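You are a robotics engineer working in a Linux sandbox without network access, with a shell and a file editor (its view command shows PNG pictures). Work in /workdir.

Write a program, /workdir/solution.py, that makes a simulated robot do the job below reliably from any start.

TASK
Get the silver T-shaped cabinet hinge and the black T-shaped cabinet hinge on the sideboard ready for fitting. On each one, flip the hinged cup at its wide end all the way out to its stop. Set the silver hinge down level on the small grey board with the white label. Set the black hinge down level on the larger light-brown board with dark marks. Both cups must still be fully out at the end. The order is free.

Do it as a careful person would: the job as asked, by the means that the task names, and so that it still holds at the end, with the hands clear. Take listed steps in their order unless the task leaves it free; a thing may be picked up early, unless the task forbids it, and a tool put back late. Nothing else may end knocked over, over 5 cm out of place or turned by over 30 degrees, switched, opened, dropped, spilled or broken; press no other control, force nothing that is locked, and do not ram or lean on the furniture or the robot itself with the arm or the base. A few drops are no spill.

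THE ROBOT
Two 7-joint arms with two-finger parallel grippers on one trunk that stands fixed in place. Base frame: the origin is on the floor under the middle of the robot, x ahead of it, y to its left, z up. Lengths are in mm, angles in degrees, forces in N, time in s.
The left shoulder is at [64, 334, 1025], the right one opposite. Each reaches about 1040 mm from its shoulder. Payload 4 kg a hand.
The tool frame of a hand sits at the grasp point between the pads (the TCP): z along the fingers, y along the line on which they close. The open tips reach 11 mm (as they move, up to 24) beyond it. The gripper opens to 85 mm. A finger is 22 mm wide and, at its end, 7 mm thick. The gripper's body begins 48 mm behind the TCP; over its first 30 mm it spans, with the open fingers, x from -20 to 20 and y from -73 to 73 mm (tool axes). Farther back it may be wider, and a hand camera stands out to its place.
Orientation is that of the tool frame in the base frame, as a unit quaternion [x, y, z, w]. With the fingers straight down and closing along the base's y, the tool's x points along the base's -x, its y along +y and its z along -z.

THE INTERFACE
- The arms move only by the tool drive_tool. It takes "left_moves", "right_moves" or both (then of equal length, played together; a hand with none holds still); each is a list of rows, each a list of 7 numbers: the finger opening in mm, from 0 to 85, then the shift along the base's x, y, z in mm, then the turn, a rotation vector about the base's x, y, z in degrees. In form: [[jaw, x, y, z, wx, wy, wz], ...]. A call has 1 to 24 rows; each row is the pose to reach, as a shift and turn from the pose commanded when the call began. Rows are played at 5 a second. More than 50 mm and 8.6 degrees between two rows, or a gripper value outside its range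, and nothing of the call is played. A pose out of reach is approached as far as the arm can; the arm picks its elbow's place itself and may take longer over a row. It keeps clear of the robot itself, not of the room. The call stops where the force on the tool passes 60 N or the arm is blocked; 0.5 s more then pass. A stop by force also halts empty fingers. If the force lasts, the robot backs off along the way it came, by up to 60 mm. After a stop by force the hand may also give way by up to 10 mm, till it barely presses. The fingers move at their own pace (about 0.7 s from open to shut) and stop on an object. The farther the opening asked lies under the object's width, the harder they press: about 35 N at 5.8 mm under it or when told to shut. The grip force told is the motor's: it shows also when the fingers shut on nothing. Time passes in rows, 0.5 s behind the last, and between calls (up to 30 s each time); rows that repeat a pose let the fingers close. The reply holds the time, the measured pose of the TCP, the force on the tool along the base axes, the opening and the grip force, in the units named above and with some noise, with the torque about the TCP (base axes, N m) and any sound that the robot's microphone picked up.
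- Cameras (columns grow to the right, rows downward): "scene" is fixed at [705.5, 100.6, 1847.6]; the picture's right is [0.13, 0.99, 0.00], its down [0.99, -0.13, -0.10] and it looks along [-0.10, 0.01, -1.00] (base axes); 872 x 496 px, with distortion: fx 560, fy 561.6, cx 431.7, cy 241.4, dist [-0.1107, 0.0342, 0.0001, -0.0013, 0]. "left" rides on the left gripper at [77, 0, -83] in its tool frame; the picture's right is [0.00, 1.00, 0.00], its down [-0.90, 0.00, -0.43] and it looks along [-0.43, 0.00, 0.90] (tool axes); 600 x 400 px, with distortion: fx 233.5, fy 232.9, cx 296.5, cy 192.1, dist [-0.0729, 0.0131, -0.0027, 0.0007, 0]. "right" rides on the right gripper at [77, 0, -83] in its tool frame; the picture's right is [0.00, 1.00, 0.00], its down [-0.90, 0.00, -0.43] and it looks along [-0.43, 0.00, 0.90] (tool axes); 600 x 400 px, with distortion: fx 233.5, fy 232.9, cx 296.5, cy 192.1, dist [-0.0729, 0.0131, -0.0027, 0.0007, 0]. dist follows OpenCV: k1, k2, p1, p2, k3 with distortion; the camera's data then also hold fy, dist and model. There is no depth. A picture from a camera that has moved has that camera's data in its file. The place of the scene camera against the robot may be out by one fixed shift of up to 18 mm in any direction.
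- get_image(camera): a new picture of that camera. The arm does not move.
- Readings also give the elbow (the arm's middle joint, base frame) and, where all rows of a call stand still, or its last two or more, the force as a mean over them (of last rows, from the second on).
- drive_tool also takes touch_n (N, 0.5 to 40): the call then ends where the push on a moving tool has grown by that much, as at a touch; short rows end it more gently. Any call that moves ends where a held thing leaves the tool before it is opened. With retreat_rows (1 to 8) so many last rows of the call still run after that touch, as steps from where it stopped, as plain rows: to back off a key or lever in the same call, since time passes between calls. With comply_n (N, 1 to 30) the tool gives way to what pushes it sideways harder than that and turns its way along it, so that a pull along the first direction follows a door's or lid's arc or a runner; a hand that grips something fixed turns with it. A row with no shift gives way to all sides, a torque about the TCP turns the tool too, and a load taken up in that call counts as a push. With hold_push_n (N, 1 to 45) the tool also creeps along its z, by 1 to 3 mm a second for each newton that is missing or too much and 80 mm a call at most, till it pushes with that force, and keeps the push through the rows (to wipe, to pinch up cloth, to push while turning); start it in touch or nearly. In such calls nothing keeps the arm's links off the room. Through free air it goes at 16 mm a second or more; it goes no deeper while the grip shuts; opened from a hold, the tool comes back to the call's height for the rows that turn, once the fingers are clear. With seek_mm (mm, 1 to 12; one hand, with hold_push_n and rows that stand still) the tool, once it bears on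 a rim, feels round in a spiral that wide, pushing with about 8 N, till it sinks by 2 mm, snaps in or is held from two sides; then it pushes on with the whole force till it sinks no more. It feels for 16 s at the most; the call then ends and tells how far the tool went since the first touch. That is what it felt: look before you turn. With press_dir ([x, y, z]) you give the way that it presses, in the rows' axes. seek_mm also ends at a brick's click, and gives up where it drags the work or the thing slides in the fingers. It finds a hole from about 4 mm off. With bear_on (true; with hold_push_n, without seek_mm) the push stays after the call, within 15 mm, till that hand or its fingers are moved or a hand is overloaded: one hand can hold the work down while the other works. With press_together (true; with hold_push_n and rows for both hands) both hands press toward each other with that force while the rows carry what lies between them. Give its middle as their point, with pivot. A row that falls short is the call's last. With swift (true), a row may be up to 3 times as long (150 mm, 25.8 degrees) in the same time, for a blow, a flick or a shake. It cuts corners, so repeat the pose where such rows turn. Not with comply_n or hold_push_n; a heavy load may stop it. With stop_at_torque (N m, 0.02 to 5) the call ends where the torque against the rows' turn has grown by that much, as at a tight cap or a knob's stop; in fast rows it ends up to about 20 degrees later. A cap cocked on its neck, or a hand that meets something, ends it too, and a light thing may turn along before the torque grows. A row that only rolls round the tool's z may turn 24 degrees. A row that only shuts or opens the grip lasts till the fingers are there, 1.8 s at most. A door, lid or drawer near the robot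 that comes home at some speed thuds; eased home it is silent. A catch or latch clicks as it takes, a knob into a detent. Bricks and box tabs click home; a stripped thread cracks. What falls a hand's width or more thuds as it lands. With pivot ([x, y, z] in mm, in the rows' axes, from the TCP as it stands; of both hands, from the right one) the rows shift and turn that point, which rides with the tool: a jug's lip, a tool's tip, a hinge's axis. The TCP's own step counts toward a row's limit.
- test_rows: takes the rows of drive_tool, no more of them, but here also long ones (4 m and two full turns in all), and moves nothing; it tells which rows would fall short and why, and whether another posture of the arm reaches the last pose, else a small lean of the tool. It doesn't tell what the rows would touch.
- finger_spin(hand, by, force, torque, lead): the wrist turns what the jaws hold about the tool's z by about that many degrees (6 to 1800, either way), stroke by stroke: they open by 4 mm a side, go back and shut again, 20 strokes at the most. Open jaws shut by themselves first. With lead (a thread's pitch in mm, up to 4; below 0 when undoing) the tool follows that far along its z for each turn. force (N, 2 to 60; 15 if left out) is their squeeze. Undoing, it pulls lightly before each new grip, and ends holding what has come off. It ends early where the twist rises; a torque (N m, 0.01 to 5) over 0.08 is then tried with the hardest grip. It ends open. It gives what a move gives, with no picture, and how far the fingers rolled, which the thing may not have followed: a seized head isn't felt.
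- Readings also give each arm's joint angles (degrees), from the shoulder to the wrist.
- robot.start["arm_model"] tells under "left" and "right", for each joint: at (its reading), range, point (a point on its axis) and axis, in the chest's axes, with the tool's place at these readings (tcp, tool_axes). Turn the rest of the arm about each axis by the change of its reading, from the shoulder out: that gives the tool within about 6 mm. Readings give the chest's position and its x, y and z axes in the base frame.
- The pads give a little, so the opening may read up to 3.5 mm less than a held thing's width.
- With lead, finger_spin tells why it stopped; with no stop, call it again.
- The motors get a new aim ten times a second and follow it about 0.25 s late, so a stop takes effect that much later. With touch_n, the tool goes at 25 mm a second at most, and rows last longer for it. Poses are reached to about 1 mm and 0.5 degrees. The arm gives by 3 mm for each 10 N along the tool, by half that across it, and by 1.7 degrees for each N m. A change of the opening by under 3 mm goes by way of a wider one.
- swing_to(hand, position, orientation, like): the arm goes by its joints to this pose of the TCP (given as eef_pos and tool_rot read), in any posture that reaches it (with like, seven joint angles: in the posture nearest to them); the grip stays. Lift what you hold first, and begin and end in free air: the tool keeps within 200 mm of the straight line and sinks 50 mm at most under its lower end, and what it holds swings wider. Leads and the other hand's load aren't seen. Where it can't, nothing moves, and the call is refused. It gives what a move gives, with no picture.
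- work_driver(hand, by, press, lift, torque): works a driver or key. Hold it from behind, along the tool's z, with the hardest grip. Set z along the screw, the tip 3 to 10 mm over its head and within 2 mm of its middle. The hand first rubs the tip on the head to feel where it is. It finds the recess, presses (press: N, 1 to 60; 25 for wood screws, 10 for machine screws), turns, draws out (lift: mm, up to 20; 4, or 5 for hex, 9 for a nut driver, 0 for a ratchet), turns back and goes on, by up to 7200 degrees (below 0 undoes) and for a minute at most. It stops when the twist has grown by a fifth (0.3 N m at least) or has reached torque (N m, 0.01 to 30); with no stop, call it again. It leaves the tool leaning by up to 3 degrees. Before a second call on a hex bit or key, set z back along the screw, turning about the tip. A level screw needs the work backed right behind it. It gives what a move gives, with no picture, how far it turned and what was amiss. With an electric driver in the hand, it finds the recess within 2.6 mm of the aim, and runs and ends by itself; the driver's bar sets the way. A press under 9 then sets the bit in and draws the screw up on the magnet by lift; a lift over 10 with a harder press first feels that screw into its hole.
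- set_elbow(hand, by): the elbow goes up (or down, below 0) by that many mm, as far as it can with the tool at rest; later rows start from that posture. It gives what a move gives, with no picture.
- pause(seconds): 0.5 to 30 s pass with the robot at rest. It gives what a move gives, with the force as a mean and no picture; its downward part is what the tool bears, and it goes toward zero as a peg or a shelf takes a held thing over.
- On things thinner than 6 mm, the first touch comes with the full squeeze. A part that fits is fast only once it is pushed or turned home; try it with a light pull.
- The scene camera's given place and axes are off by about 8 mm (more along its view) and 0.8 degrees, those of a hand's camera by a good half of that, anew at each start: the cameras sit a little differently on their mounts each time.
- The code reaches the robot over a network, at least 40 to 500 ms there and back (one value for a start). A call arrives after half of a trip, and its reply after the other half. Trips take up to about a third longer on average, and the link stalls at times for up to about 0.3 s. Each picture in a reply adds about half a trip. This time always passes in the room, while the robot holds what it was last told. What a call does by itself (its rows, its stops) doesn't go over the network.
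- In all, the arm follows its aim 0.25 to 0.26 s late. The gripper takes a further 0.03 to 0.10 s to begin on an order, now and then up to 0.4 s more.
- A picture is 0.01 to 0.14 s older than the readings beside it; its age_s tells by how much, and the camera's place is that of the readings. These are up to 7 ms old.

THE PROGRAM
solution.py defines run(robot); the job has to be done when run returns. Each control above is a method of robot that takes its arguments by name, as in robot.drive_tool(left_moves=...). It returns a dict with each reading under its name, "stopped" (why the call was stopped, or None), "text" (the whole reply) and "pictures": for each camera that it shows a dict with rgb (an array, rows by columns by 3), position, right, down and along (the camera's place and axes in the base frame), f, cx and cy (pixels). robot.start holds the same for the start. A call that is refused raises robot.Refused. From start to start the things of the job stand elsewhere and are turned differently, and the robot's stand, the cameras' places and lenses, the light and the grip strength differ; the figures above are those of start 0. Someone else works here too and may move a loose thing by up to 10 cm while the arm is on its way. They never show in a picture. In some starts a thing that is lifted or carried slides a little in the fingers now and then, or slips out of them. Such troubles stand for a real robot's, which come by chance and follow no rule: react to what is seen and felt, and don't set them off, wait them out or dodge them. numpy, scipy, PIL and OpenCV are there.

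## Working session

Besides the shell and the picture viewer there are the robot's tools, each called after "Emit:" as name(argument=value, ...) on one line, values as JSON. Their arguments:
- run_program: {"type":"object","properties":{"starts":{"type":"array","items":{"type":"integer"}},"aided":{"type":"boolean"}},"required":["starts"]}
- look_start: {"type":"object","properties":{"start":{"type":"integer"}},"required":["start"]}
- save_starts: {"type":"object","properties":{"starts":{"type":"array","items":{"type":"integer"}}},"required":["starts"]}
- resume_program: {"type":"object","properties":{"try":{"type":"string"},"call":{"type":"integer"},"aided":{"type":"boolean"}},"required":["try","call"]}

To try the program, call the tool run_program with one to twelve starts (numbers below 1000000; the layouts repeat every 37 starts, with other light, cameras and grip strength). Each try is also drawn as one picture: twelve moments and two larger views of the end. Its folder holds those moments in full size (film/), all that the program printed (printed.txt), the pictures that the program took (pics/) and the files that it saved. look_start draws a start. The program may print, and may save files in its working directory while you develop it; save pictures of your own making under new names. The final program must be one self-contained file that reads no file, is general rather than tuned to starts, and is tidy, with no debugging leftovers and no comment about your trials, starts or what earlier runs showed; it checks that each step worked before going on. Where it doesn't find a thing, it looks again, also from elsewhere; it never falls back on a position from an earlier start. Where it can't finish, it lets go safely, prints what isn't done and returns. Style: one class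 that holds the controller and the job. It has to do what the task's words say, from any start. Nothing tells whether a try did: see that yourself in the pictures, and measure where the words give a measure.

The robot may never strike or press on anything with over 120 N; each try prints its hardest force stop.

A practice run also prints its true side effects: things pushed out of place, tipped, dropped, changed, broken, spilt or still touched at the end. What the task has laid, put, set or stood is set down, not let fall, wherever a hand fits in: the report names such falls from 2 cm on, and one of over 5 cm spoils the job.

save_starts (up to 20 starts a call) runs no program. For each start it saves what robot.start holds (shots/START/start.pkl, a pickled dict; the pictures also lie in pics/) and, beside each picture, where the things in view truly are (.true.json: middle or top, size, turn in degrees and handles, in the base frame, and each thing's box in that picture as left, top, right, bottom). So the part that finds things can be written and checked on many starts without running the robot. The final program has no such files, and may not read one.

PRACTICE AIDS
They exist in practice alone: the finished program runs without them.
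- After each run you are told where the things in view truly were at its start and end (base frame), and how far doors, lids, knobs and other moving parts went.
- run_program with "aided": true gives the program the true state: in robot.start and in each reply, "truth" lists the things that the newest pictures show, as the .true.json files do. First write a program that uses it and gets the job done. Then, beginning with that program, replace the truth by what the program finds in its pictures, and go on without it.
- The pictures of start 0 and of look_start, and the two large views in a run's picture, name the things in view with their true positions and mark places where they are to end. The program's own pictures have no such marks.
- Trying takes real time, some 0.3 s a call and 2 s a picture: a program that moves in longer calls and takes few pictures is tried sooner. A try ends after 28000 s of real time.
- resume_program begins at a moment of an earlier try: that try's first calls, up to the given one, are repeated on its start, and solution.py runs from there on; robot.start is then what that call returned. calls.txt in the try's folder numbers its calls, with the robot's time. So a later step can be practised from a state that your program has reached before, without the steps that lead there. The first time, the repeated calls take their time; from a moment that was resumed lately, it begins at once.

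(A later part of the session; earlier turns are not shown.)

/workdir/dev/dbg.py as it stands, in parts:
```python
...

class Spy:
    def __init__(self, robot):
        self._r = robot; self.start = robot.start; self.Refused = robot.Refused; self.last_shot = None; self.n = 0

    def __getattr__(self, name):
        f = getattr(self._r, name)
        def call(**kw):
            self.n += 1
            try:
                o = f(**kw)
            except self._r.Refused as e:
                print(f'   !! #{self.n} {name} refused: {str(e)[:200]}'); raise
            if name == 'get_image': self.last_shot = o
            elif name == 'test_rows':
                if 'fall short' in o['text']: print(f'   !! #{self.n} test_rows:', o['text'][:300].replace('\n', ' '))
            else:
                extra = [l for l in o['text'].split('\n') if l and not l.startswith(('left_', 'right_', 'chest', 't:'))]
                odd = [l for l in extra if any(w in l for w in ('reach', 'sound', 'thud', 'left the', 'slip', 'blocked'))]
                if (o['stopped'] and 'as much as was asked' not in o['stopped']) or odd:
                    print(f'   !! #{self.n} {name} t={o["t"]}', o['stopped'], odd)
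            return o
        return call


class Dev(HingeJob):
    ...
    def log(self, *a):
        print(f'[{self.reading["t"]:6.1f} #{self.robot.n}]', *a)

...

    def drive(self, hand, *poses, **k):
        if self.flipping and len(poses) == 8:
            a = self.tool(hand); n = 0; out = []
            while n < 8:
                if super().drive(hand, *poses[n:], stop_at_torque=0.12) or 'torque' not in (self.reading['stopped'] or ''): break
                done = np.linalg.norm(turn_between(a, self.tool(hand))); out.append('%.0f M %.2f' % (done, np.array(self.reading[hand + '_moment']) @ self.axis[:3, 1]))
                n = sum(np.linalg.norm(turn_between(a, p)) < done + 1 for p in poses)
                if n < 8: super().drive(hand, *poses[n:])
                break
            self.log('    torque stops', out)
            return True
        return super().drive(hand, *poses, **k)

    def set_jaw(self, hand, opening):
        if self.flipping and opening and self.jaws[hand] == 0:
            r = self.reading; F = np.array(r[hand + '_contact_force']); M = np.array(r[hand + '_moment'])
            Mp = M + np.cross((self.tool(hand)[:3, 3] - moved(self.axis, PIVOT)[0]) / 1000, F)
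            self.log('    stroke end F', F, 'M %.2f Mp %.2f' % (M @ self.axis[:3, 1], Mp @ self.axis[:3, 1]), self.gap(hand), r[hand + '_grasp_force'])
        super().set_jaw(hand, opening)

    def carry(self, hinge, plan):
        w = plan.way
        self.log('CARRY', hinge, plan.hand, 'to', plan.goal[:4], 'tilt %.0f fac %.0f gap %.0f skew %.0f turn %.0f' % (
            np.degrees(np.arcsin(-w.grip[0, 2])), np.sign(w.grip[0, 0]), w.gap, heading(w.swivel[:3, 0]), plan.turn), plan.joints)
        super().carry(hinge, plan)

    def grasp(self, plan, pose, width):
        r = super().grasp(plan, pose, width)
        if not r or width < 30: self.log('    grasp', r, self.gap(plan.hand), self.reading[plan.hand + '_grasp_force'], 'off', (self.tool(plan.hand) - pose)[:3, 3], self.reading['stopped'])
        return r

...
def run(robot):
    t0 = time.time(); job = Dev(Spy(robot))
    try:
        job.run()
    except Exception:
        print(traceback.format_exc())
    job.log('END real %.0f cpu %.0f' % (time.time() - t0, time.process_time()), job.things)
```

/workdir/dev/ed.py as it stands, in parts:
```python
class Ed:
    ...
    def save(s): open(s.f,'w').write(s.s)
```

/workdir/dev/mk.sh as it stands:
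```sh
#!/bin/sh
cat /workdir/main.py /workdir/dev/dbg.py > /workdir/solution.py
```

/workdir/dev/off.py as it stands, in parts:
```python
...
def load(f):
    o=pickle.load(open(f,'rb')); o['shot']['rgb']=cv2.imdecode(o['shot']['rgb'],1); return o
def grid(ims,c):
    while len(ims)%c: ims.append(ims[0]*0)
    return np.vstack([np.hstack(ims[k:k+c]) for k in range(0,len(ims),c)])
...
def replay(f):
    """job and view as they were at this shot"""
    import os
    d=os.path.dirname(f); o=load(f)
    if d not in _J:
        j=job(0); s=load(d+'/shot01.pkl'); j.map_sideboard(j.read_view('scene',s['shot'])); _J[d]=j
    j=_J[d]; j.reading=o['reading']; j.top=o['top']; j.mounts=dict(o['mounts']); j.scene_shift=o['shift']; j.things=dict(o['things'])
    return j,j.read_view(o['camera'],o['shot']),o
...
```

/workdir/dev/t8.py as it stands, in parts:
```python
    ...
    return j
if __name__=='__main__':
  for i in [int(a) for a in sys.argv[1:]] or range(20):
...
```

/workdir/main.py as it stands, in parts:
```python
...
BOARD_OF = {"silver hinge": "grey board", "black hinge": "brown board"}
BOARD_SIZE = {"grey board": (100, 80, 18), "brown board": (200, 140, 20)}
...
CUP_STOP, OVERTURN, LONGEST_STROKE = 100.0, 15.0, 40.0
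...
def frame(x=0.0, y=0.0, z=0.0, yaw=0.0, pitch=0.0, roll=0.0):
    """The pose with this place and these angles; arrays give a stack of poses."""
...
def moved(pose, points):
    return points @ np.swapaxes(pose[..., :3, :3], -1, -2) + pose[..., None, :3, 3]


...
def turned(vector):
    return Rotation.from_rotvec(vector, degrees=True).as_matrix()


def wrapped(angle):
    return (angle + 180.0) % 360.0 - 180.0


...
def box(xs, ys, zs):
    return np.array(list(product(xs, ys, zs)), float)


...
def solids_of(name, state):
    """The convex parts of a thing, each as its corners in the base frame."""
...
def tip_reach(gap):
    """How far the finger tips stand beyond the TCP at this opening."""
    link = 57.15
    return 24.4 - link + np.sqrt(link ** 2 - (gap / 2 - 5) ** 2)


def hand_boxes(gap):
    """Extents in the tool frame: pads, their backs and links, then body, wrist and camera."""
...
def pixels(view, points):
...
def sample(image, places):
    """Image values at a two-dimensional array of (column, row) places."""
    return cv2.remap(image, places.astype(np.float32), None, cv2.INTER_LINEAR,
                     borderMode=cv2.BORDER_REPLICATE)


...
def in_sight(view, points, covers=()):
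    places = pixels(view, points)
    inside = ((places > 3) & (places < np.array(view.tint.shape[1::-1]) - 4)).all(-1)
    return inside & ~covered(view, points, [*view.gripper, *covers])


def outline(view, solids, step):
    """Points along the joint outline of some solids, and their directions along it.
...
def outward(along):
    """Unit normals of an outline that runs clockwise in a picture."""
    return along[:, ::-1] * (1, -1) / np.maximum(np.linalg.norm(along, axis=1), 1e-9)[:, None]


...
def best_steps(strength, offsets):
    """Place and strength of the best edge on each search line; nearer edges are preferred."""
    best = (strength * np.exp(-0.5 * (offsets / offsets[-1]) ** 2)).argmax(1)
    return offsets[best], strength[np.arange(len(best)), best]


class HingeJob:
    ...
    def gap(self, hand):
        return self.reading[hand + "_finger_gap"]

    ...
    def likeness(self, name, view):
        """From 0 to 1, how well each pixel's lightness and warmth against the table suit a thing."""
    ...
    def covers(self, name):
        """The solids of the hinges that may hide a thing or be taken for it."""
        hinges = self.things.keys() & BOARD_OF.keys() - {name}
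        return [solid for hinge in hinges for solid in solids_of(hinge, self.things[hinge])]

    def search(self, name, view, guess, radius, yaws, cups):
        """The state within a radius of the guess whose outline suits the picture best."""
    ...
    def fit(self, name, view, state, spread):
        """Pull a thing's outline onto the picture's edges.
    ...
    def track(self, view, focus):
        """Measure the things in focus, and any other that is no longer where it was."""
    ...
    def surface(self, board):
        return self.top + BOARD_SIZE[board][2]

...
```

View /workdir/v.png

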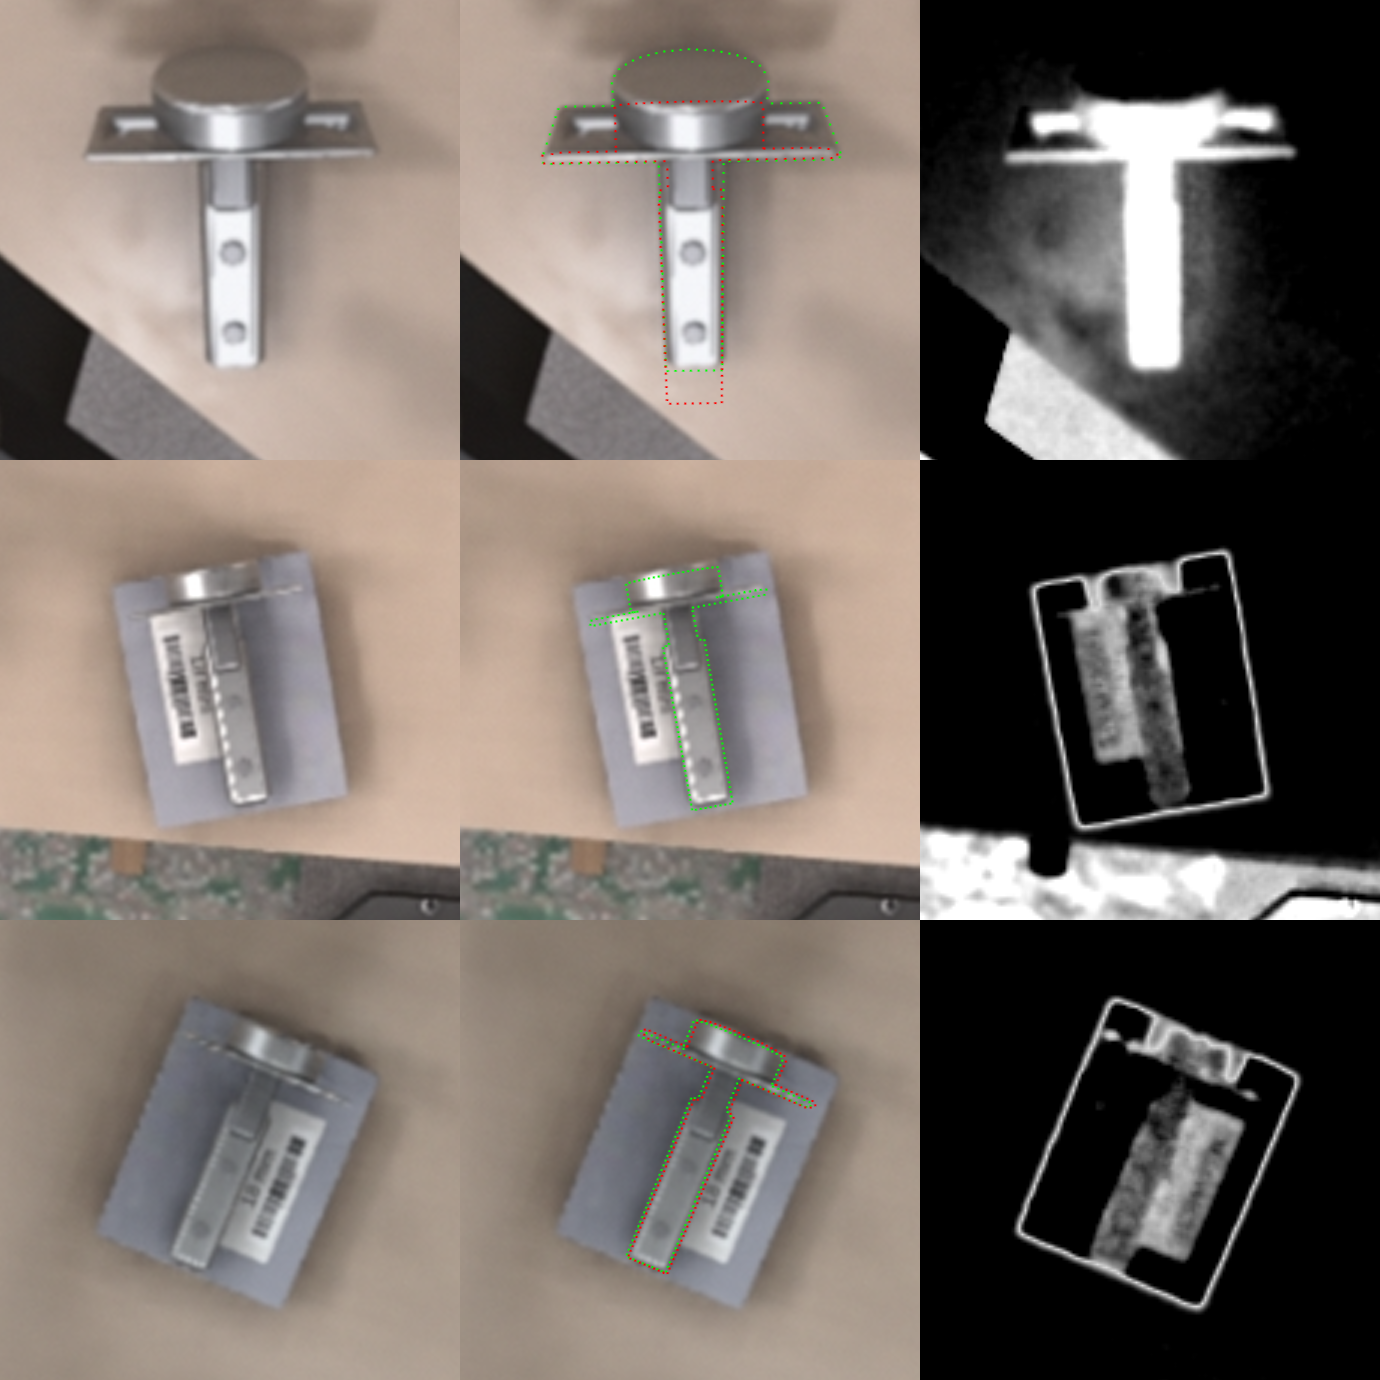

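```bash
cd /workdir && sed -n '/114.0 #45/,/249.2/p' runs/009_start2/printed.txt | grep -v torque | cut -c1-170;  sed -n '/ 77.2 #24\] CARRY/,/148.3/p' runs/009_start3/printed.txt | cut -c1-170; python3 - <<'EOF'
from dev.off import *
ims=[]
for r,k in (('009_start2',8),('009_start2',9),('009_start2',12),('009_start2',13),('009_start3',6),('009_start3',7)):
    o=load(f'runs/{r}/shot{k:02d}.pkl'); im=o['shot']['rgb'][...,::-1].copy(); cv2.putText(im,f'{r} {k}',(5,20),0,.6,(0,0,255),2); ims.append(im)
cv2.imwrite('v.png',grid(ims,2))
EOF
```

```text
[ 114.0 #45]   shot7 silver hinge: [623.9 321.  920.3 -29.  100. ] 0.70(s0.69 v1.0) 0.70(s0.70 v1.0) 0.10(s0.17 v1.0)  err [-1.8 -0.2  0.3] -0.0 cup 0
[ 114.0 #45] CARRY silver hinge left to [ 579.5  -54.4  938.3 -100.2] tilt -30 fac 1 gap 42 skew 0 turn -71 [  6.2   9.6  19.8  95.9 -28.1  54.9  54. ]
[ 126.6 #51]   shot8 silver hinge: [626.7 319.4 920.3 -28.4  95.9] 0.85(s0.81 v1.0) 0.85(s0.80 v1.0) 0.18(s0.18 v1.0)  err [ 1.3 -0.3  0.3] 0.6 cup -4
[ 136.6 #54]     grasp True 17.3 30.7 off [ 0.3  0.7 -0.2] None
   !! #55 drive_tool t=139.8 stopped in row 9 (left hand): the held thing left the tool; the commanded pose is now the measured one ['stopped in row 9 (left hand): the he
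[ 147.2 #61]   shot9 silver hinge: None 0.01(s0.02 v1.0) 0.13(s0.13 v1.0) 0.37(s0.16 v0.5)  ???? true [633.7 304.2 920.  -19.    0.    0.  100. ]
[ 147.2 #61] FLIP silver hinge left -20 1 [ 2.9 28.3  0.4 60.8 -0.2 90.9 16.4]
[ 159.5 #67]   shot10 silver hinge: [633.6 304.1 920.3 -19.8 100. ] 0.71(s0.76 v1.0) 0.71(s0.74 v1.0) 0.81(s0.58 v1.0)  err [-0.  -0.2  0.3] -0.8 cup 0
[ 173.5 #72]     stroke end F [-0.8  0.1  2. ] M -0.20 Mp -0.22 62.0 30.6
[ 179.8 #77]   shot11 silver hinge: [634.6 304.4 920.3 -19.9 100. ] 0.69(s0.74 v1.0) 0.69(s0.74 v1.0) 0.74(s0.57 v1.0)  err [-0.1  0.1  0.3] -0.9 cup 0
[ 179.8 #77] CARRY silver hinge left to [ 579.5  -54.4  938.3 -100.2] tilt -30 fac 1 gap 28 skew 0 turn -80 [ -8.8   9.3  -5.2  95.9 -14.6  48.   31. ]
[ 193.6 #83]   shot12 silver hinge: [636.  304.1 920.3 -18.9  96.3] 0.93(s0.87 v1.0)  err [1.2 0.3 0.3] 0.1 cup -4
[ 201.2 #86]     grasp False 0.0 25.2 off [-1.4 -0.1  1.3] None
[ 207.8 #91]   shot13 silver hinge: None 0.02(s0.07 v1.0) 0.57(s0.62 v0.7) 0.27(s0.17 v1.0)  ???? true [558.3 310.1 920.  -59.    0.    0.  100. ]
[ 207.8 #91] CARRY silver hinge left to [ 579.5  -54.4  938.3 -100.2] tilt -30 fac 1 gap 42 skew 0 turn -41 [-26.1  10.3 -10.2  94.8 -29.1  69.4  84.3]
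[ 220.8 #97]   shot14 silver hinge: [558.1 310.1 920.3 -59.1 100. ] 0.89(s0.84 v1.0)  err [-0.  -0.2  0.3] -0.1 cup 0
[ 229.9 #100]     grasp True 17.1 30.6 off [ 1.3 -2.  -1.1] None
[ 236.7 #103]   shot15 grey board: [580.1 -54.2 920.3  59.7   0. ] 1.00(s0.40 v0.4)  err [-0.1 -0.2  0.3] -0.3 cup 0
[ 242.3 #105]     set down: off [ 0.5  0.6 -1.5] [-1.0, 0.8, 4.7] 16.7 None
[ 249.2 #110]   shot16 grey board: [580.  -54.5 920.3  59.6   0. ] 1.00(s0.94 v1.0)  err [-0.4 -0.3  0.3] -0.4 cup 0
[  77.2 #24] CARRY silver hinge left to [ 544.5  -68.4  918.9 -121.2] tilt -42 fac 1 gap 42 skew 0 turn -69 [-12.7  38.4 -12.7  59.2 -30.2  61.3  66.1]
[  88.0 #29]   shot7 silver hinge: [812.9 232.  918.9 -51.8   0. ] 0.94(s1.06 v1.0)  err [ 0.8  0.5 -1.1] 0.2 cup 0
[  96.4 #32]     grasp False 0.0 26.0 off [-0.   0.2  0.7] None
[ 103.7 #37]   shot8 silver hinge: [841.6 266.1 918.9   6.6   0. ] 0.14(s0.17 v1.0) 0.96(s1.00 v1.0)  err [ 0.5 -0.4 -1.1] -0.4 cup 0
[ 103.7 #37] CARRY silver hinge left to [ 564.5  191.6  918.9 -103.8] tilt -42 fac 1 gap 42 skew 0 turn -110 [ 25.7  32.3  28.9  72.2 -10.4  37.5  -7.1]
[ 118.7 #43]   shot9 silver hinge: [840.9 266.4 918.9   6.8   0. ] 0.90(s1.00 v1.0)  err [-0.2 -0.  -1.1] -0.2 cup 0
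[ 127.5 #46]     grasp True 17.3 32.1 off [ 1.4 -1.8 -1. ] None
[ 141.4 #50]     set down: off [-0.3  0.5 -0.9] [0.2, 0.1, 0.0] 16.8 stopped in row 13 (left hand): the force on the tool changed by as much as was asked; the commanded p
[ 148.3 #55]   shot10 silver hinge: [ 565.3  191.6  918.9 -103.8    0. ] 0.95(s1.07 v1.0)  err [ 0.7  1.4 -1.1] 0.2 cup 0
```

View /workdir/v.png

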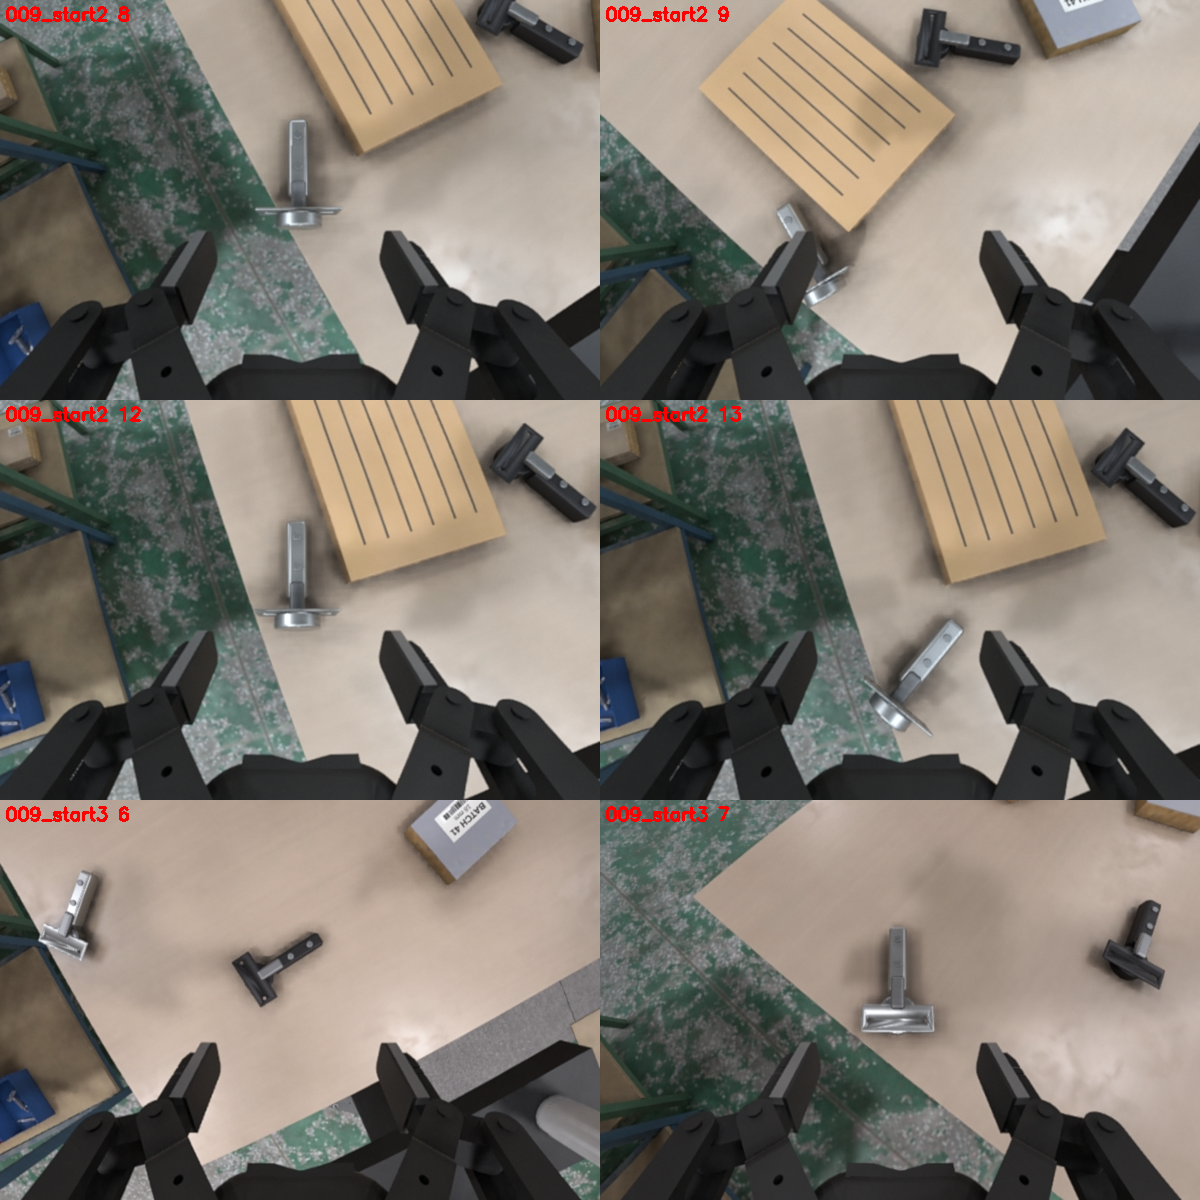

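```bash
cd /workdir && python3 - <<'EOF'
from dev.off import *
for k in range(15,24):
    o=load(f'runs/009_start2/shot{k:02d}.pkl'); print(k,o['call'],{n[:3]:t[[0,1,2,3,4,6]].round(0).tolist() for n,t in o['truth'].items()})
ims=[]
for k in (17,18,19,20):
    o=load(f'runs/009_start2/shot{k:02d}.pkl'); im=o['shot']['rgb'][...,::-1].copy(); cv2.putText(im,f'{k}',(5,20),0,.6,(0,0,255),2); ims.append(im)
cv2.imwrite('v.png',grid(ims,2))
EOF
sed -n '/249.2 #110. CARRY/,/322.1/p' runs/009_start2/printed.txt | grep -v torque | cut -c1-170
```

```text
15 103 {'gre': [580.0, -54.0, 920.0, 60.0, 0.0, 0.0], 'bro': [710.0, 192.0, 920.0, -3.0, 0.0, 0.0], 'sil': [579.0, -53.0, 956.0, -100.0, 1.0, 100.0], 'bla': [636.0, 54.0, 920.0, -150.0, 0.0, -0.0]}
16 110 {'gre': [580.0, -54.0, 920.0, 60.0, 0.0, 0.0], 'bro': [710.0, 192.0, 920.0, -3.0, 0.0, 0.0], 'sil': [580.0, -52.0, 938.0, -100.0, 0.0, 100.0], 'bla': [636.0, 54.0, 920.0, -150.0, 0.0, -0.0]}
17 116 {'gre': [580.0, -54.0, 920.0, 60.0, 0.0, 0.0], 'bro': [710.0, 192.0, 920.0, -3.0, 0.0, 0.0], 'sil': [580.0, -52.0, 938.0, -100.0, 0.0, 100.0], 'bla': [636.0, 54.0, 920.0, -150.0, 0.0, -0.0]}
18 126 {'gre': [580.0, -54.0, 920.0, 60.0, 0.0, 0.0], 'bro': [710.0, 192.0, 920.0, -3.0, 0.0, 0.0], 'sil': [579.0, -52.0, 938.0, -100.0, 0.0, 100.0], 'bla': [596.0, 42.0, 920.0, -163.0, 0.0, 0.0]}
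19 132 {'gre': [580.0, -54.0, 920.0, 60.0, 0.0, 0.0], 'bro': [710.0, 192.0, 920.0, -3.0, 0.0, 0.0], 'sil': [579.0, -52.0, 938.0, -100.0, 0.0, 100.0], 'bla': [596.0, 42.0, 920.0, -163.0, 0.0, 0.0]}
20 143 {'gre': [582.0, -57.0, 920.0, 57.0, 0.0, 0.0], 'bro': [710.0, 192.0, 920.0, -3.0, 0.0, 0.0], 'sil': [580.0, -53.0, 938.0, -101.0, 0.0, 100.0], 'bla': [495.0, 172.0, 921.0, 160.0, 0.0, 3.0]}
21 149 {'gre': [582.0, -57.0, 920.0, 57.0, 0.0, 0.0], 'bro': [710.0, 192.0, 920.0, -3.0, 0.0, 0.0], 'sil': [580.0, -53.0, 938.0, -101.0, 0.0, 100.0], 'bla': [495.0, 172.0, 921.0, 160.0, 0.0, 3.0]}
22 169 {'gre': [582.0, -57.0, 920.0, 57.0, 0.0, 0.0], 'bro': [710.0, 192.0, 920.0, -3.0, 0.0, 0.0], 'sil': [580.0, -53.0, 938.0, -101.0, 0.0, 100.0], 'bla': [492.0, 173.0, 920.0, 160.0, 0.0, 100.0]}
23 175 {'gre': [582.0, -57.0, 920.0, 57.0, 0.0, 0.0], 'bro': [710.0, 192.0, 920.0, -3.0, 0.0, 0.0], 'sil': [580.0, -53.0, 938.0, -101.0, 0.0, 100.0], 'bla': [492.0, 173.0, 920.0, 160.0, 0.0, 100.0]}
[ 249.2 #110] CARRY black hinge left to [ 513.    91.7  920.3 -207.8] tilt 15 fac -1 gap 42 skew 0 turn -58 [ 37.2  33.6   4.4  53.8  11.   86.  -63.7]
[ 267.1 #116]   shot17 black hinge: [ 636.3   54.3  920.3 -150.5    0. ] 0.92(s1.01 v1.0)  err [0.1 0.2 0.3] -0.5 cup 0
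[ 274.8 #119]     grasp True 17.0 30.8 off [ 0.9 -0.4 -0.6] None
   !! #120 drive_tool t=278.1 stopped in row 10 (left hand): the held thing left the tool; the commanded pose is now the measured one ['stopped in row 10 (left hand): the
[ 286.2 #126]   shot18 black hinge: [ 596.1   42.2  920.3 -163.2    0. ] 0.00(s0.13 v1.0) 0.94(s1.05 v1.0) 0.30(s0.35 v1.0) 0.31(s0.20 v0.6)  err [ 0.1 -0.5  0.3] -0.2 cu
[ 286.2 #126] CARRY black hinge left to [ 493.   171.7  920.3 -200.2] tilt -0 fac -1 gap 54 skew 30 turn -67 [ 31.3  35.3   0.6  48.8  -0.4  95.8 -47.6]
[ 298.2 #132]   shot19 black hinge: [ 596.2   41.8  920.3 -162.9    0. ] 0.93(s1.02 v1.0)  err [ 0.3 -0.1  0.3] 0.1 cup 0
[ 306.5 #135]     grasp True 17.1 30.5 off [-0.9 -0.2  0.8] None
[ 316.1 #138]     set down: off [ 0.4 -0.5  4. ] [-1.1, -0.1, -0.4] 17.1 stopped in row 9 (left hand): the force on the tool changed by as much as was asked; the commande
[ 322.1 #143]   shot20 black hinge: [495.5 171.8 920.3 159.9   0. ] 0.94(s0.97 v1.0)  err [-0.1 -0.3 -0.7] -0.1 cup -3
```

View /workdir/v.png

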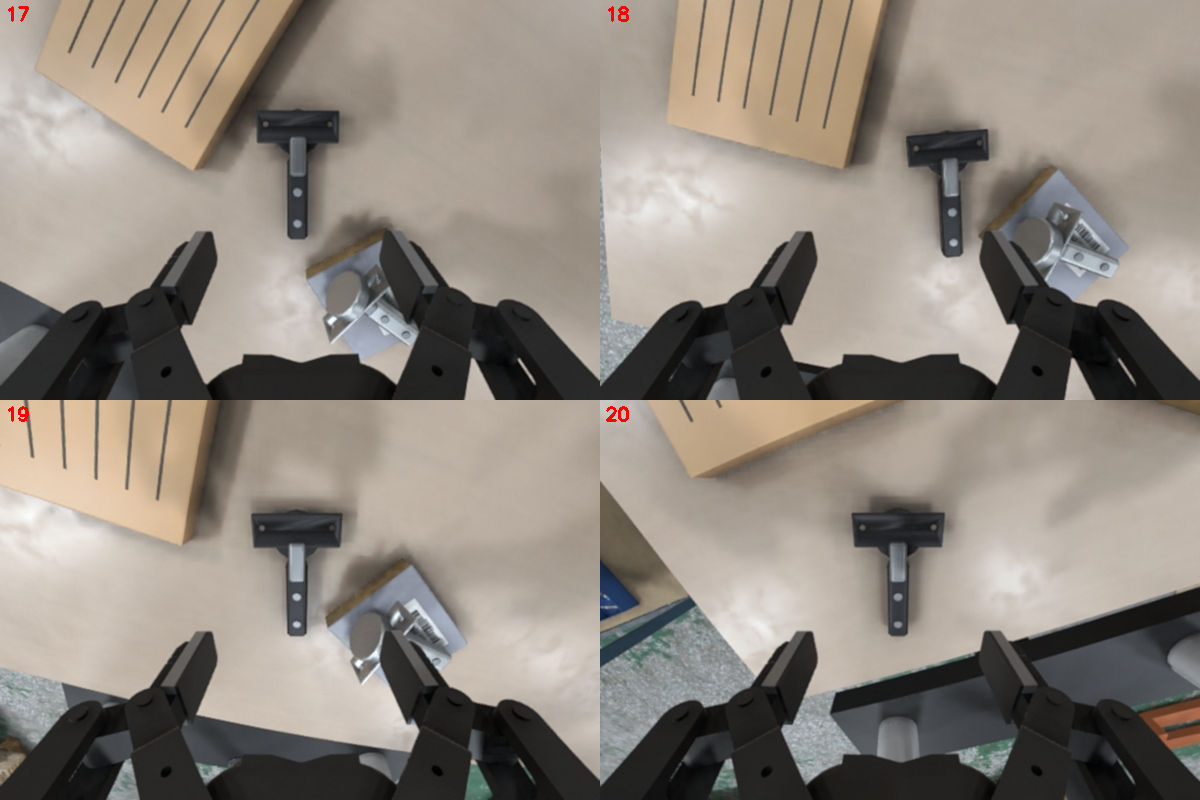

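```bash
cd /workdir && python3 - <<'EOF'
s=open('dev/dbg.py').read()
i=s.index('    def drive(self, hand, *poses, **k):'); j=s.index('    def set_jaw(')
s=s[:i]+s[j:]
i=s.index('    def set_jaw('); j=s.index('    def carry(')
s=s[:i]+s[j:]
s=s.replace("class Spy:","""LOG = open('log.txt', 'w', buffering=1)
_print = print


def say(*a):
    _print(*a, file=LOG)


def print(*a):
    _print(*a); say(*a)


class Spy:""")
s=s.replace("print(f'   !!","say(f'   !!").replace("""print(f'[{self.reading""","""say(f'[{self.reading""")
s=s.replace("""o['stopped'], odd)""","""str(o['stopped'])[:70], [l[:80] for l in odd if not l.startswith('stopped')])""")
s=s.replace("self.reading['stopped'])","str(self.reading['stopped'])[:17])")
s=s.replace("time.process_time()), job.things)","time.process_time()))")
open('dev/dbg.py','w').write(s)
EOF
cat > dev/mask.py <<'EOF'
from dev.off import *
ims=[]
for r,k in (('009_start2',13),('009_start2',15),('009_start1',13),('009_start3',19)):
    j,v,o=replay(f'runs/{r}/shot{k:02d}.pkl'); im=o['shot']['rgb'][...,::-1].copy()
    im=np.uint8(255*(im/255)**0.6)
    for s in v.gripper:
        n=len(s); P=np.vstack([s[a]+(s[b]-s[a])*t for a in range(n) for b in range(a) for t in np.linspace(0,1,5)])
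        cv2.polylines(im,[cv2.convexHull(np.int32(pixels(v,P)))],True,(0,255,0),1)
    ims.append(im)
cv2.imwrite('v.png',grid(ims,2))
EOF
python3 -m dev.mask
```

```text
(no output)
```

View /workdir/v.png

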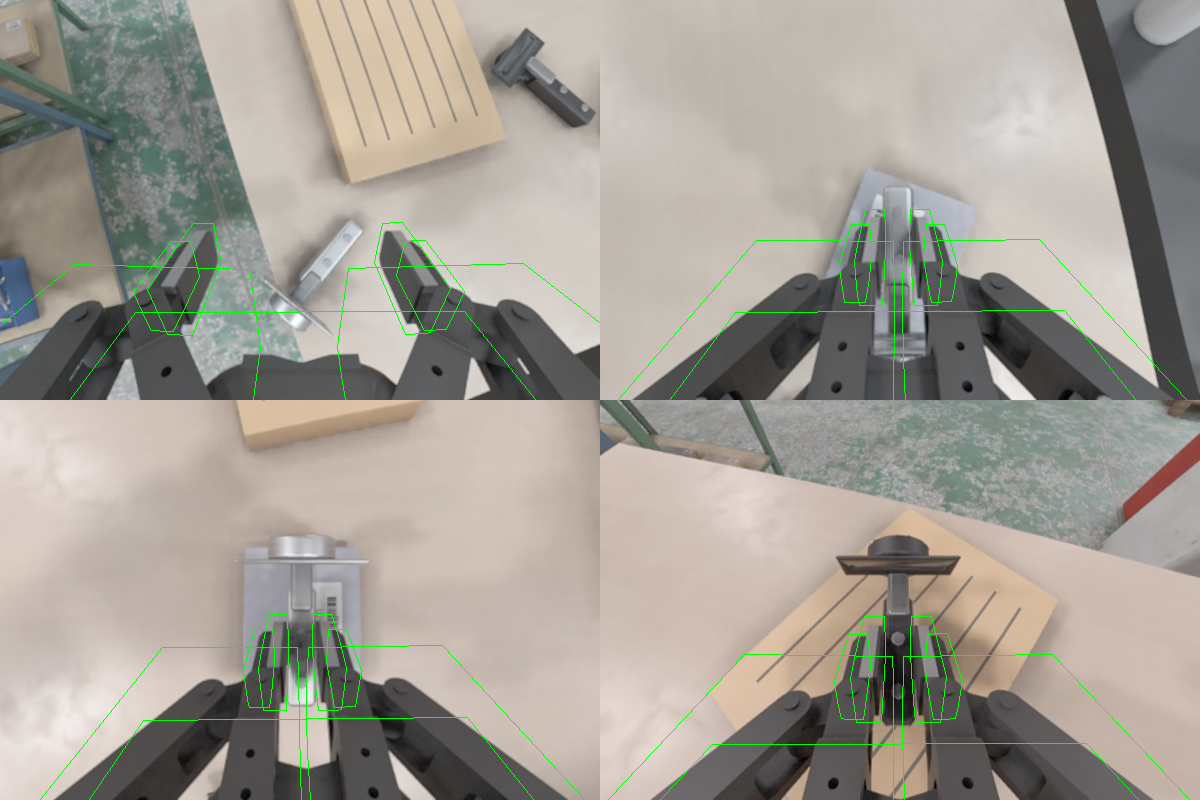

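```bash
cd /workdir && python3 - <<'EOF'
from dev.ed import Ed
e=Ed()
e.rep('''def astride(tilt, facing):''','''def gripper_solids(gap):
    """The parts of a gripper that its own camera sees: body, fingers and links."""
    half, tip = gap / 2, tip_reach(gap)
    finger = np.vstack([box((-12, 12), (half - 1, half + 8), (tip - 39, tip + 1)),
                        box((-9, 9), (half + 14,), (tip - 39, tip - 14))])
    link = np.vstack([box((-15, 15), (half + 1, half + 26), (tip - 40,)),
                      box((-20, 20), (9, 50), (-75,))])
    body = box((-12, 11), (-34, 34), (-80, -47))
    return [body, finger, link, finger * (1, -1, 1), link * (1, -1, 1)]


def astride(tilt, facing):''')
e.rep('''            view.gripper = [moved(tool, box(*np.sort(extents) + (-1.5, 1.5)))
                            for extents in hand_boxes(self.gap(camera))[:-2]]
''','''            view.gripper = [moved(tool, part) for part in gripper_solids(self.gap(camera))]
''')
e.save()
EOF
python3 -m dev.mask
```

```text
(no output)
```

View /workdir/v.png

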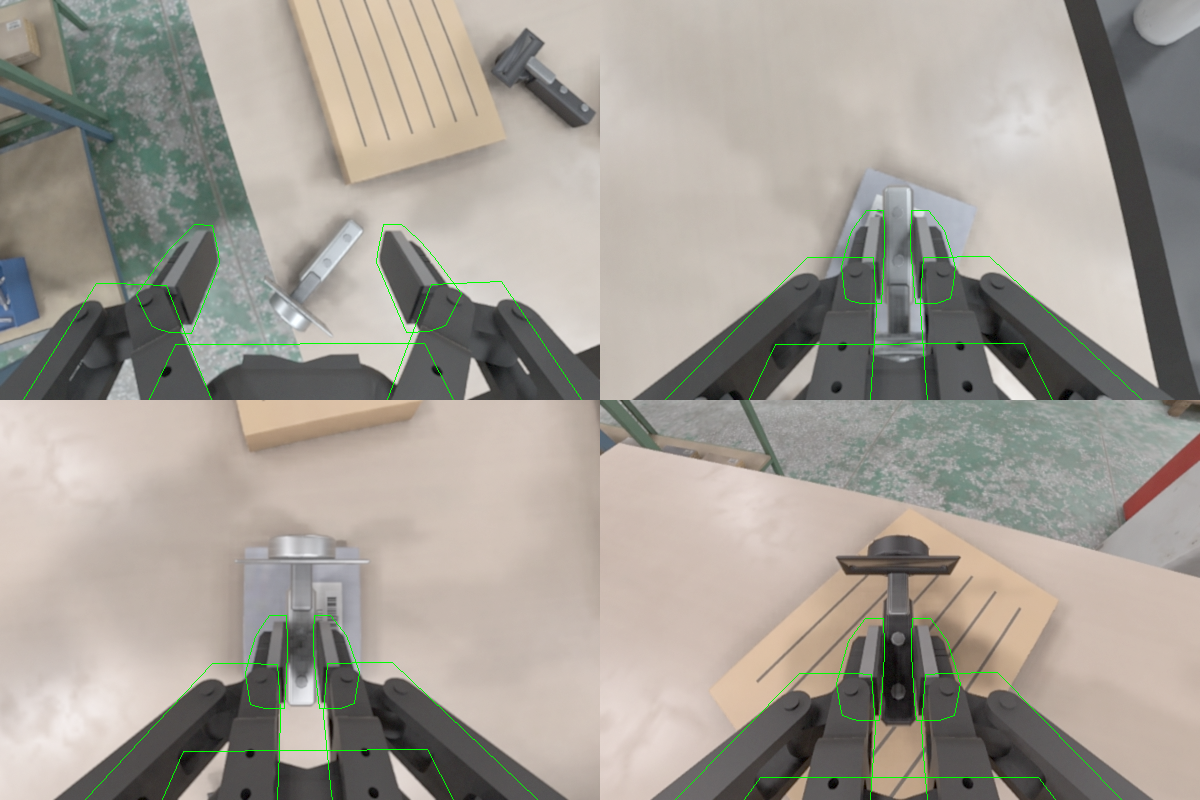

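```bash
cd /workdir && python3 - <<'EOF'
from dev.ed import Ed
e=Ed()
e.rep('(half + 1, half + 26), (tip - 40,)),\n                      box((-20, 20), (9, 50), (-75,))])','(half + 1, half + 31), (tip - 40,)),\n                      box((-20, 20), (9, 62), (-75,))])')
e.save()
EOF
cat > dev/ev.py <<'EOF'
"""usage: ev out.pkl mode(l/w/n) names globs...   vision harness"""
from dev.off import *
import glob,sys,multiprocessing as mp
cv2.setNumThreads(1)
def cases(f):
    o=load(f); out=[]
    if not o['truth']: return out
    j,v,o=replay(f); rng=np.random.default_rng(abs(hash(f[5:]))%1000 if 0 else sum(map(ord,f)))
    for n,t in o['truth'].items():
        if n in BOARD_SIZE: j.things[n]=t.copy()
    for n in BOARD_OF:
        if n[0] not in NAMES or n not in o['truth']: continue
        t=o['truth'][n].copy()
        if np.isnan(t[6]) or (o['camera']!='scene' and (np.linalg.norm(v.eye-t[:3])>330 or o['camera'] not in j.mounts)): continue
        if o['camera']!='scene' and o['reading'][o['camera']+'_finger_gap']<60 : continue
        if o['camera']=='scene' and not j.scene_shift.any(): continue
        t[2]+=j.top-920
        for m in BOARD_OF:
            if m in o['truth'] and not np.isnan(o['truth'][m][6]): j.things[m]=o['truth'][m].copy()
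        so=solids_of(n,t); w,_=outline(v,so,3.0); vis=in_sight(v,w@np.vstack(so),j.covers(n)).mean()
        if vis<0.9: continue
        rec=dict(f=f[5:-4].replace('/shot',':'),n=n,t=t,vis=vis,sight=turned([0,0,-t[3]])@(v.eye-t[:3]),cam=o['camera'][0])
        def err(r):
            if r is None: return None
            return np.r_[(turned([0,0,-t[3]])@(r-t)[:3])[:2],wrapped(r[3]-t[3]),r[6]-t[6]]
        t0=time.time()
        if 'l' in MODE:
            g=t+np.r_[rng.uniform(-3,3,2),0,rng.uniform(-3,3),0,0,0]; r=j.locate(n,v,g,130); rec['l']=(j.sureness,err(r))
        if 'w' in MODE:
            a=rng.uniform(0,6.3); g=t+np.r_[np.array([np.cos(a),np.sin(a)])*rng.uniform(10,100),0,rng.uniform(-70,70),0,0,0]; r=j.locate(n,v,g,130); rec['w']=(j.sureness,err(r))
        rec['time']=time.time()-t0
        out.append(rec)
    if 'n' in MODE and 's' in NAMES and o['camera']!='scene' and o['camera'] in j.mounts and 'grey board' in o['truth']:
        b=o['truth']['grey board']; s=o['truth'].get('silver hinge')
        if np.linalg.norm(v.eye-b[:3])<330 and o['reading'][o['camera']+'_finger_gap']>60 and (s is None or np.linalg.norm(s[:2]-b[:2])>200):
            g=b+(0,0,18,rng.integers(18)*20,0,0,100); r=j.locate('silver hinge',v,g,130)
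            out.append(dict(f=f[5:-4].replace('/shot',':'),n='none',neg=(j.sureness,r is not None)))
    return out
if __name__=='__main__':
    MODE,NAMES=sys.argv[1:3]
    _l=HingeJob.match
    def match(self,*a,**k):
        r=_l(self,*a,**k); self.sureness=max(self.sureness,r[0]); return r
    _lo=HingeJob.locate
    def locate(self,*a,**k):
        self.sureness=0; return _lo(self,*a,**k)
    HingeJob.match=match; HingeJob.locate=locate
    fs=sorted(sum([glob.glob(a) for a in sys.argv[3:]],[]))
    with mp.Pool(2) as p: R=sum(p.map(cases,fs,chunksize=4),[])
    pickle.dump(R,open('ev.pkl','wb'))
    def cls(r): return r['n'][:3]+(' board' if r['t'][2]>930 else ' table')+(' open' if r['t'][6]>50 else ' shut')
    for c in sorted({cls(r) for r in R if r['n']!='none'}):
        for m in 'lw':
            S=[r for r in R if r['n']!='none' and cls(r)==c and m in r]
            if not S: continue
            su=np.array([r[m][0] for r in S]); ok=[r for r in S if r[m][1] is not None and np.abs(r[m][1][:2]).max()<5 and abs(r[m][1][2])<6 and abs(r[m][1][3])<10]
            E=np.array([r[m][1] for r in ok]); bad=[r for r in S if not any(r is k for k in ok)]
            print(c,m,'%d/%d'%(len(ok),len(S)),'sure',np.percentile(su,[0,10,50]),'rms',np.sqrt((E**2).mean(0)).round(1),'cupmin %.0f'%E[:,3].min(),'t %.1f'%np.mean([r['time'] for r in S]))
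            for r in bad[:6]: print('     ',r['f'],r['cam'],'%.2f'%r[m][0],None if r[m][1] is None else r[m][1].round(),r['sight'].round())
    N=[r for r in R if r['n']=='none']
    if N: print('neg',len(N),'accepted',[r['f'] for r in N if r['neg'][1]],np.sort([r['neg'][0] for r in N])[-8:])
EOF
export OMP_NUM_THREADS=1 OPENBLAS_NUM_THREADS=1; time python3 -m dev.ev lwn s 'runs/008_start0/shot[0-2]*.pkl' 'runs/009*/shot*.pkl'
```

```text
sil board open l 28/28 sure [0.68 0.73 0.8 ] rms [0.8 1.7 0.6 1.1] cupmin -4 t 5.2
sil board open w 25/28 sure [0.44 0.67 0.79] rms [0.8 1.6 0.6 1.2] cupmin -4 t 5.2
      009_start1:20 r 0.53 None [-79. 141. 154.]
      009_start1:22 r 0.56 None [-14. 149. 174.]
      009_start4:19 l 0.44 None [ 11.  -3. 283.]
sil table open l 13/15 sure [0.66 0.73 0.82] rms [1.1 0.3 0.5 2.4] cupmin -6 t 4.2
      009_start1:11 l 0.77 [ 13.  -0.   0. -31.] [-79.  -0. 174.]
      009_start2:13 l 0.66 None [ 21.  44. 199.]
sil table open w 13/15 sure [0.65 0.72 0.85] rms [1.  0.3 0.4 1.7] cupmin -4 t 4.2
      009_start1:11 l 0.77 [ 13.  -0.   0. -31.] [-79.  -0. 174.]
      009_start2:13 l 0.65 None [ 21.  44. 199.]
sil table shut l 19/19 sure [0.72 0.78 0.96] rms [0.7 0.9 0.6 0. ] cupmin 0 t 3.4
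sil table shut w 19/19 sure [0.73 0.77 0.95] rms [0.7 0.9 0.6 0. ] cupmin 0 t 3.4
neg 7 accepted [] [0.41 0.46 0.46 0.47 0.48 0.56 0.56]
real	2m36.392s
user	4m56.450s
sys	0m1.879s
```

```bash
cd /workdir && cp main.py dev/main_v1.py && python3 - <<'EOF'
from dev.ed import Ed
e=Ed()
e.rep('''            inner, outer = lines - normals[:, None], lines + normals[:, None]
            shade = np.abs(sample(view.tint, inner) - sample(view.tint, outer))[..., 0]
            change = sample(like, inner) - sample(like, outer)
            offset, strength = best_steps(change + 0.8 * np.tanh(shade / 0.5), offsets)
''','''            across, along = normals[:, None], outward(normals)[:, None]
            steps = np.mean([sample(layers, lines - across + shift * along)
                             - sample(layers, lines + across + shift * along)
                             for shift in (-2, 0, 2)], axis=0)
            shade = np.hypot(steps[..., 0], 1.5 * steps[..., 1])
            offset, strength = best_steps(pull * steps[..., 3] + np.tanh(shade / 0.4), offsets)
''')
e.rep('''        like = self.likeness(name, view)
        for reach''','''        layers = np.dstack([view.tint, self.likeness(name, view)])
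        pull = 0.4 if name == "silver hinge" else 1.0  # polished parts mirror what is round them
        for reach''')
e.cut('    def match(self, name, view, state):','    def track(self, view, focus):','''    def match(self, name, view, state):
        """How surely a thing is close to this state, and the state that fits it best there."""
        state, on_edge, visible = self.fit(name, view, state, (9, 9, 0, 9, 0, 0, 15 * (name in BOARD_OF)))
        if name in BOARD_OF:
            if not 15 < state[6] < CUP_STOP:  # the cup is at one of its ends
                state[6] = CUP_STOP * (state[6] > 15)
                state, on_edge, visible = self.fit(name, view, state, (9, 9, 0, 9, 0, 0, 0))
            bar = moved(frame(*state[:6]), box(np.linspace(-15, 40, 12), (-4, 4), (13,)))
            light = np.median(sample(view.tint, pixels(view, bar[None]))[..., 0])
            if light < -0.75 if name == "silver hinge" else light > -0.45:
                return 0.0, state
        state[3] = wrapped(state[3])
        return on_edge * (visible > 0.35), state

    def locate(self, name, view, guess, radius):
        """The state of a thing within a radius of the guess; None if the picture lacks it."""
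        areas, cups, rest = [(*guess[:2], self.top, radius)], (0,), np.copy
        if name in BOARD_OF:
            cups, rest = (0, 35, 70, CUP_STOP), self.settled
            for board in self.things.keys() & BOARD_SIZE:
                reach = BOARD_SIZE[board][0] / 2
                if (np.abs(self.things[board] - guess)[:2] < reach + radius).all():
                    areas.append((*self.things[board][:2], self.surface(board), reach))
        sureness, best = self.match(name, view, rest(guess))
        sureness += 0.1  # things mostly are where they were left
        yaws = guess[3] + np.arange(0, 180 if name in BOARD_SIZE else 360, 9)
        for *place, reach in areas if sureness < 0.95 else ():
            rough = self.search(name, view, np.array([*place, 0, 0, 0, guess[6]]), reach, yaws)[1]
            for cup in cups:
                state = rest(np.append(rough[:6], cup))
                score, state = self.search(name, view, state, 15, state[3] + np.array([-4, 0, 4]))
                for shift in (0, -7, 7):
                  if score > 0.2:
                    s2 = state.copy(); s2[:3] = moved(frame(*state[:6]), np.array([shift, 0, 0]))[0]
                    found = self.match(name, view, s2)
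                    if found[0] > sureness:
                        sureness, best = found
        return best if sureness > 0.72 else None

''')
e.rep('def search(self, name, view, guess, radius, yaws, cups):','def search(self, name, view, guess, radius, yaws):')
e.rep('''        for yaw, cup in product(yaws, cups):
            state = np.array([*guess[:3], yaw, *guess[4:6], cup])''','''        for yaw in yaws:
            state = np.array([*guess[:3], yaw, *guess[4:]])''')
e.save()
EOF
export OMP_NUM_THREADS=1 OPENBLAS_NUM_THREADS=1; time python3 -m dev.ev lwn s 'runs/008_start0/shot[0-2]*.pkl' 'runs/009*/shot*.pkl'
```

```text
sil board open l 28/28 sure [0.75 0.81 0.88] rms [0.9 1.6 0.5 1.5] cupmin -4 t 9.6
sil board open w 26/28 sure [0.6  0.78 0.88] rms [0.9 1.6 0.5 0.9] cupmin -4 t 9.6
      009_start1:20 r 0.60 None [-79. 141. 154.]
      009_start1:22 r 0.64 None [-14. 149. 174.]
sil table open l 15/15 sure [0.8  0.84 0.89] rms [0.7 0.3 0.5 1.7] cupmin -4 t 5.8
sil table open w 15/15 sure [0.79 0.85 0.94] rms [0.7 0.3 0.5 1. ] cupmin -3 t 5.8
sil table shut l 19/19 sure [0.75 0.8  0.96] rms [0.7 0.9 0.6 0. ] cupmin 0 t 6.5
sil table shut w 19/19 sure [0.75 0.8  0.96] rms [0.7 0.9 0.6 0. ] cupmin 0 t 6.5
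neg 7 accepted [] [0.52 0.54 0.55 0.6  0.6  0.66 0.67]
real	4m32.247s
user	8m27.551s
sys	0m2.061s
```

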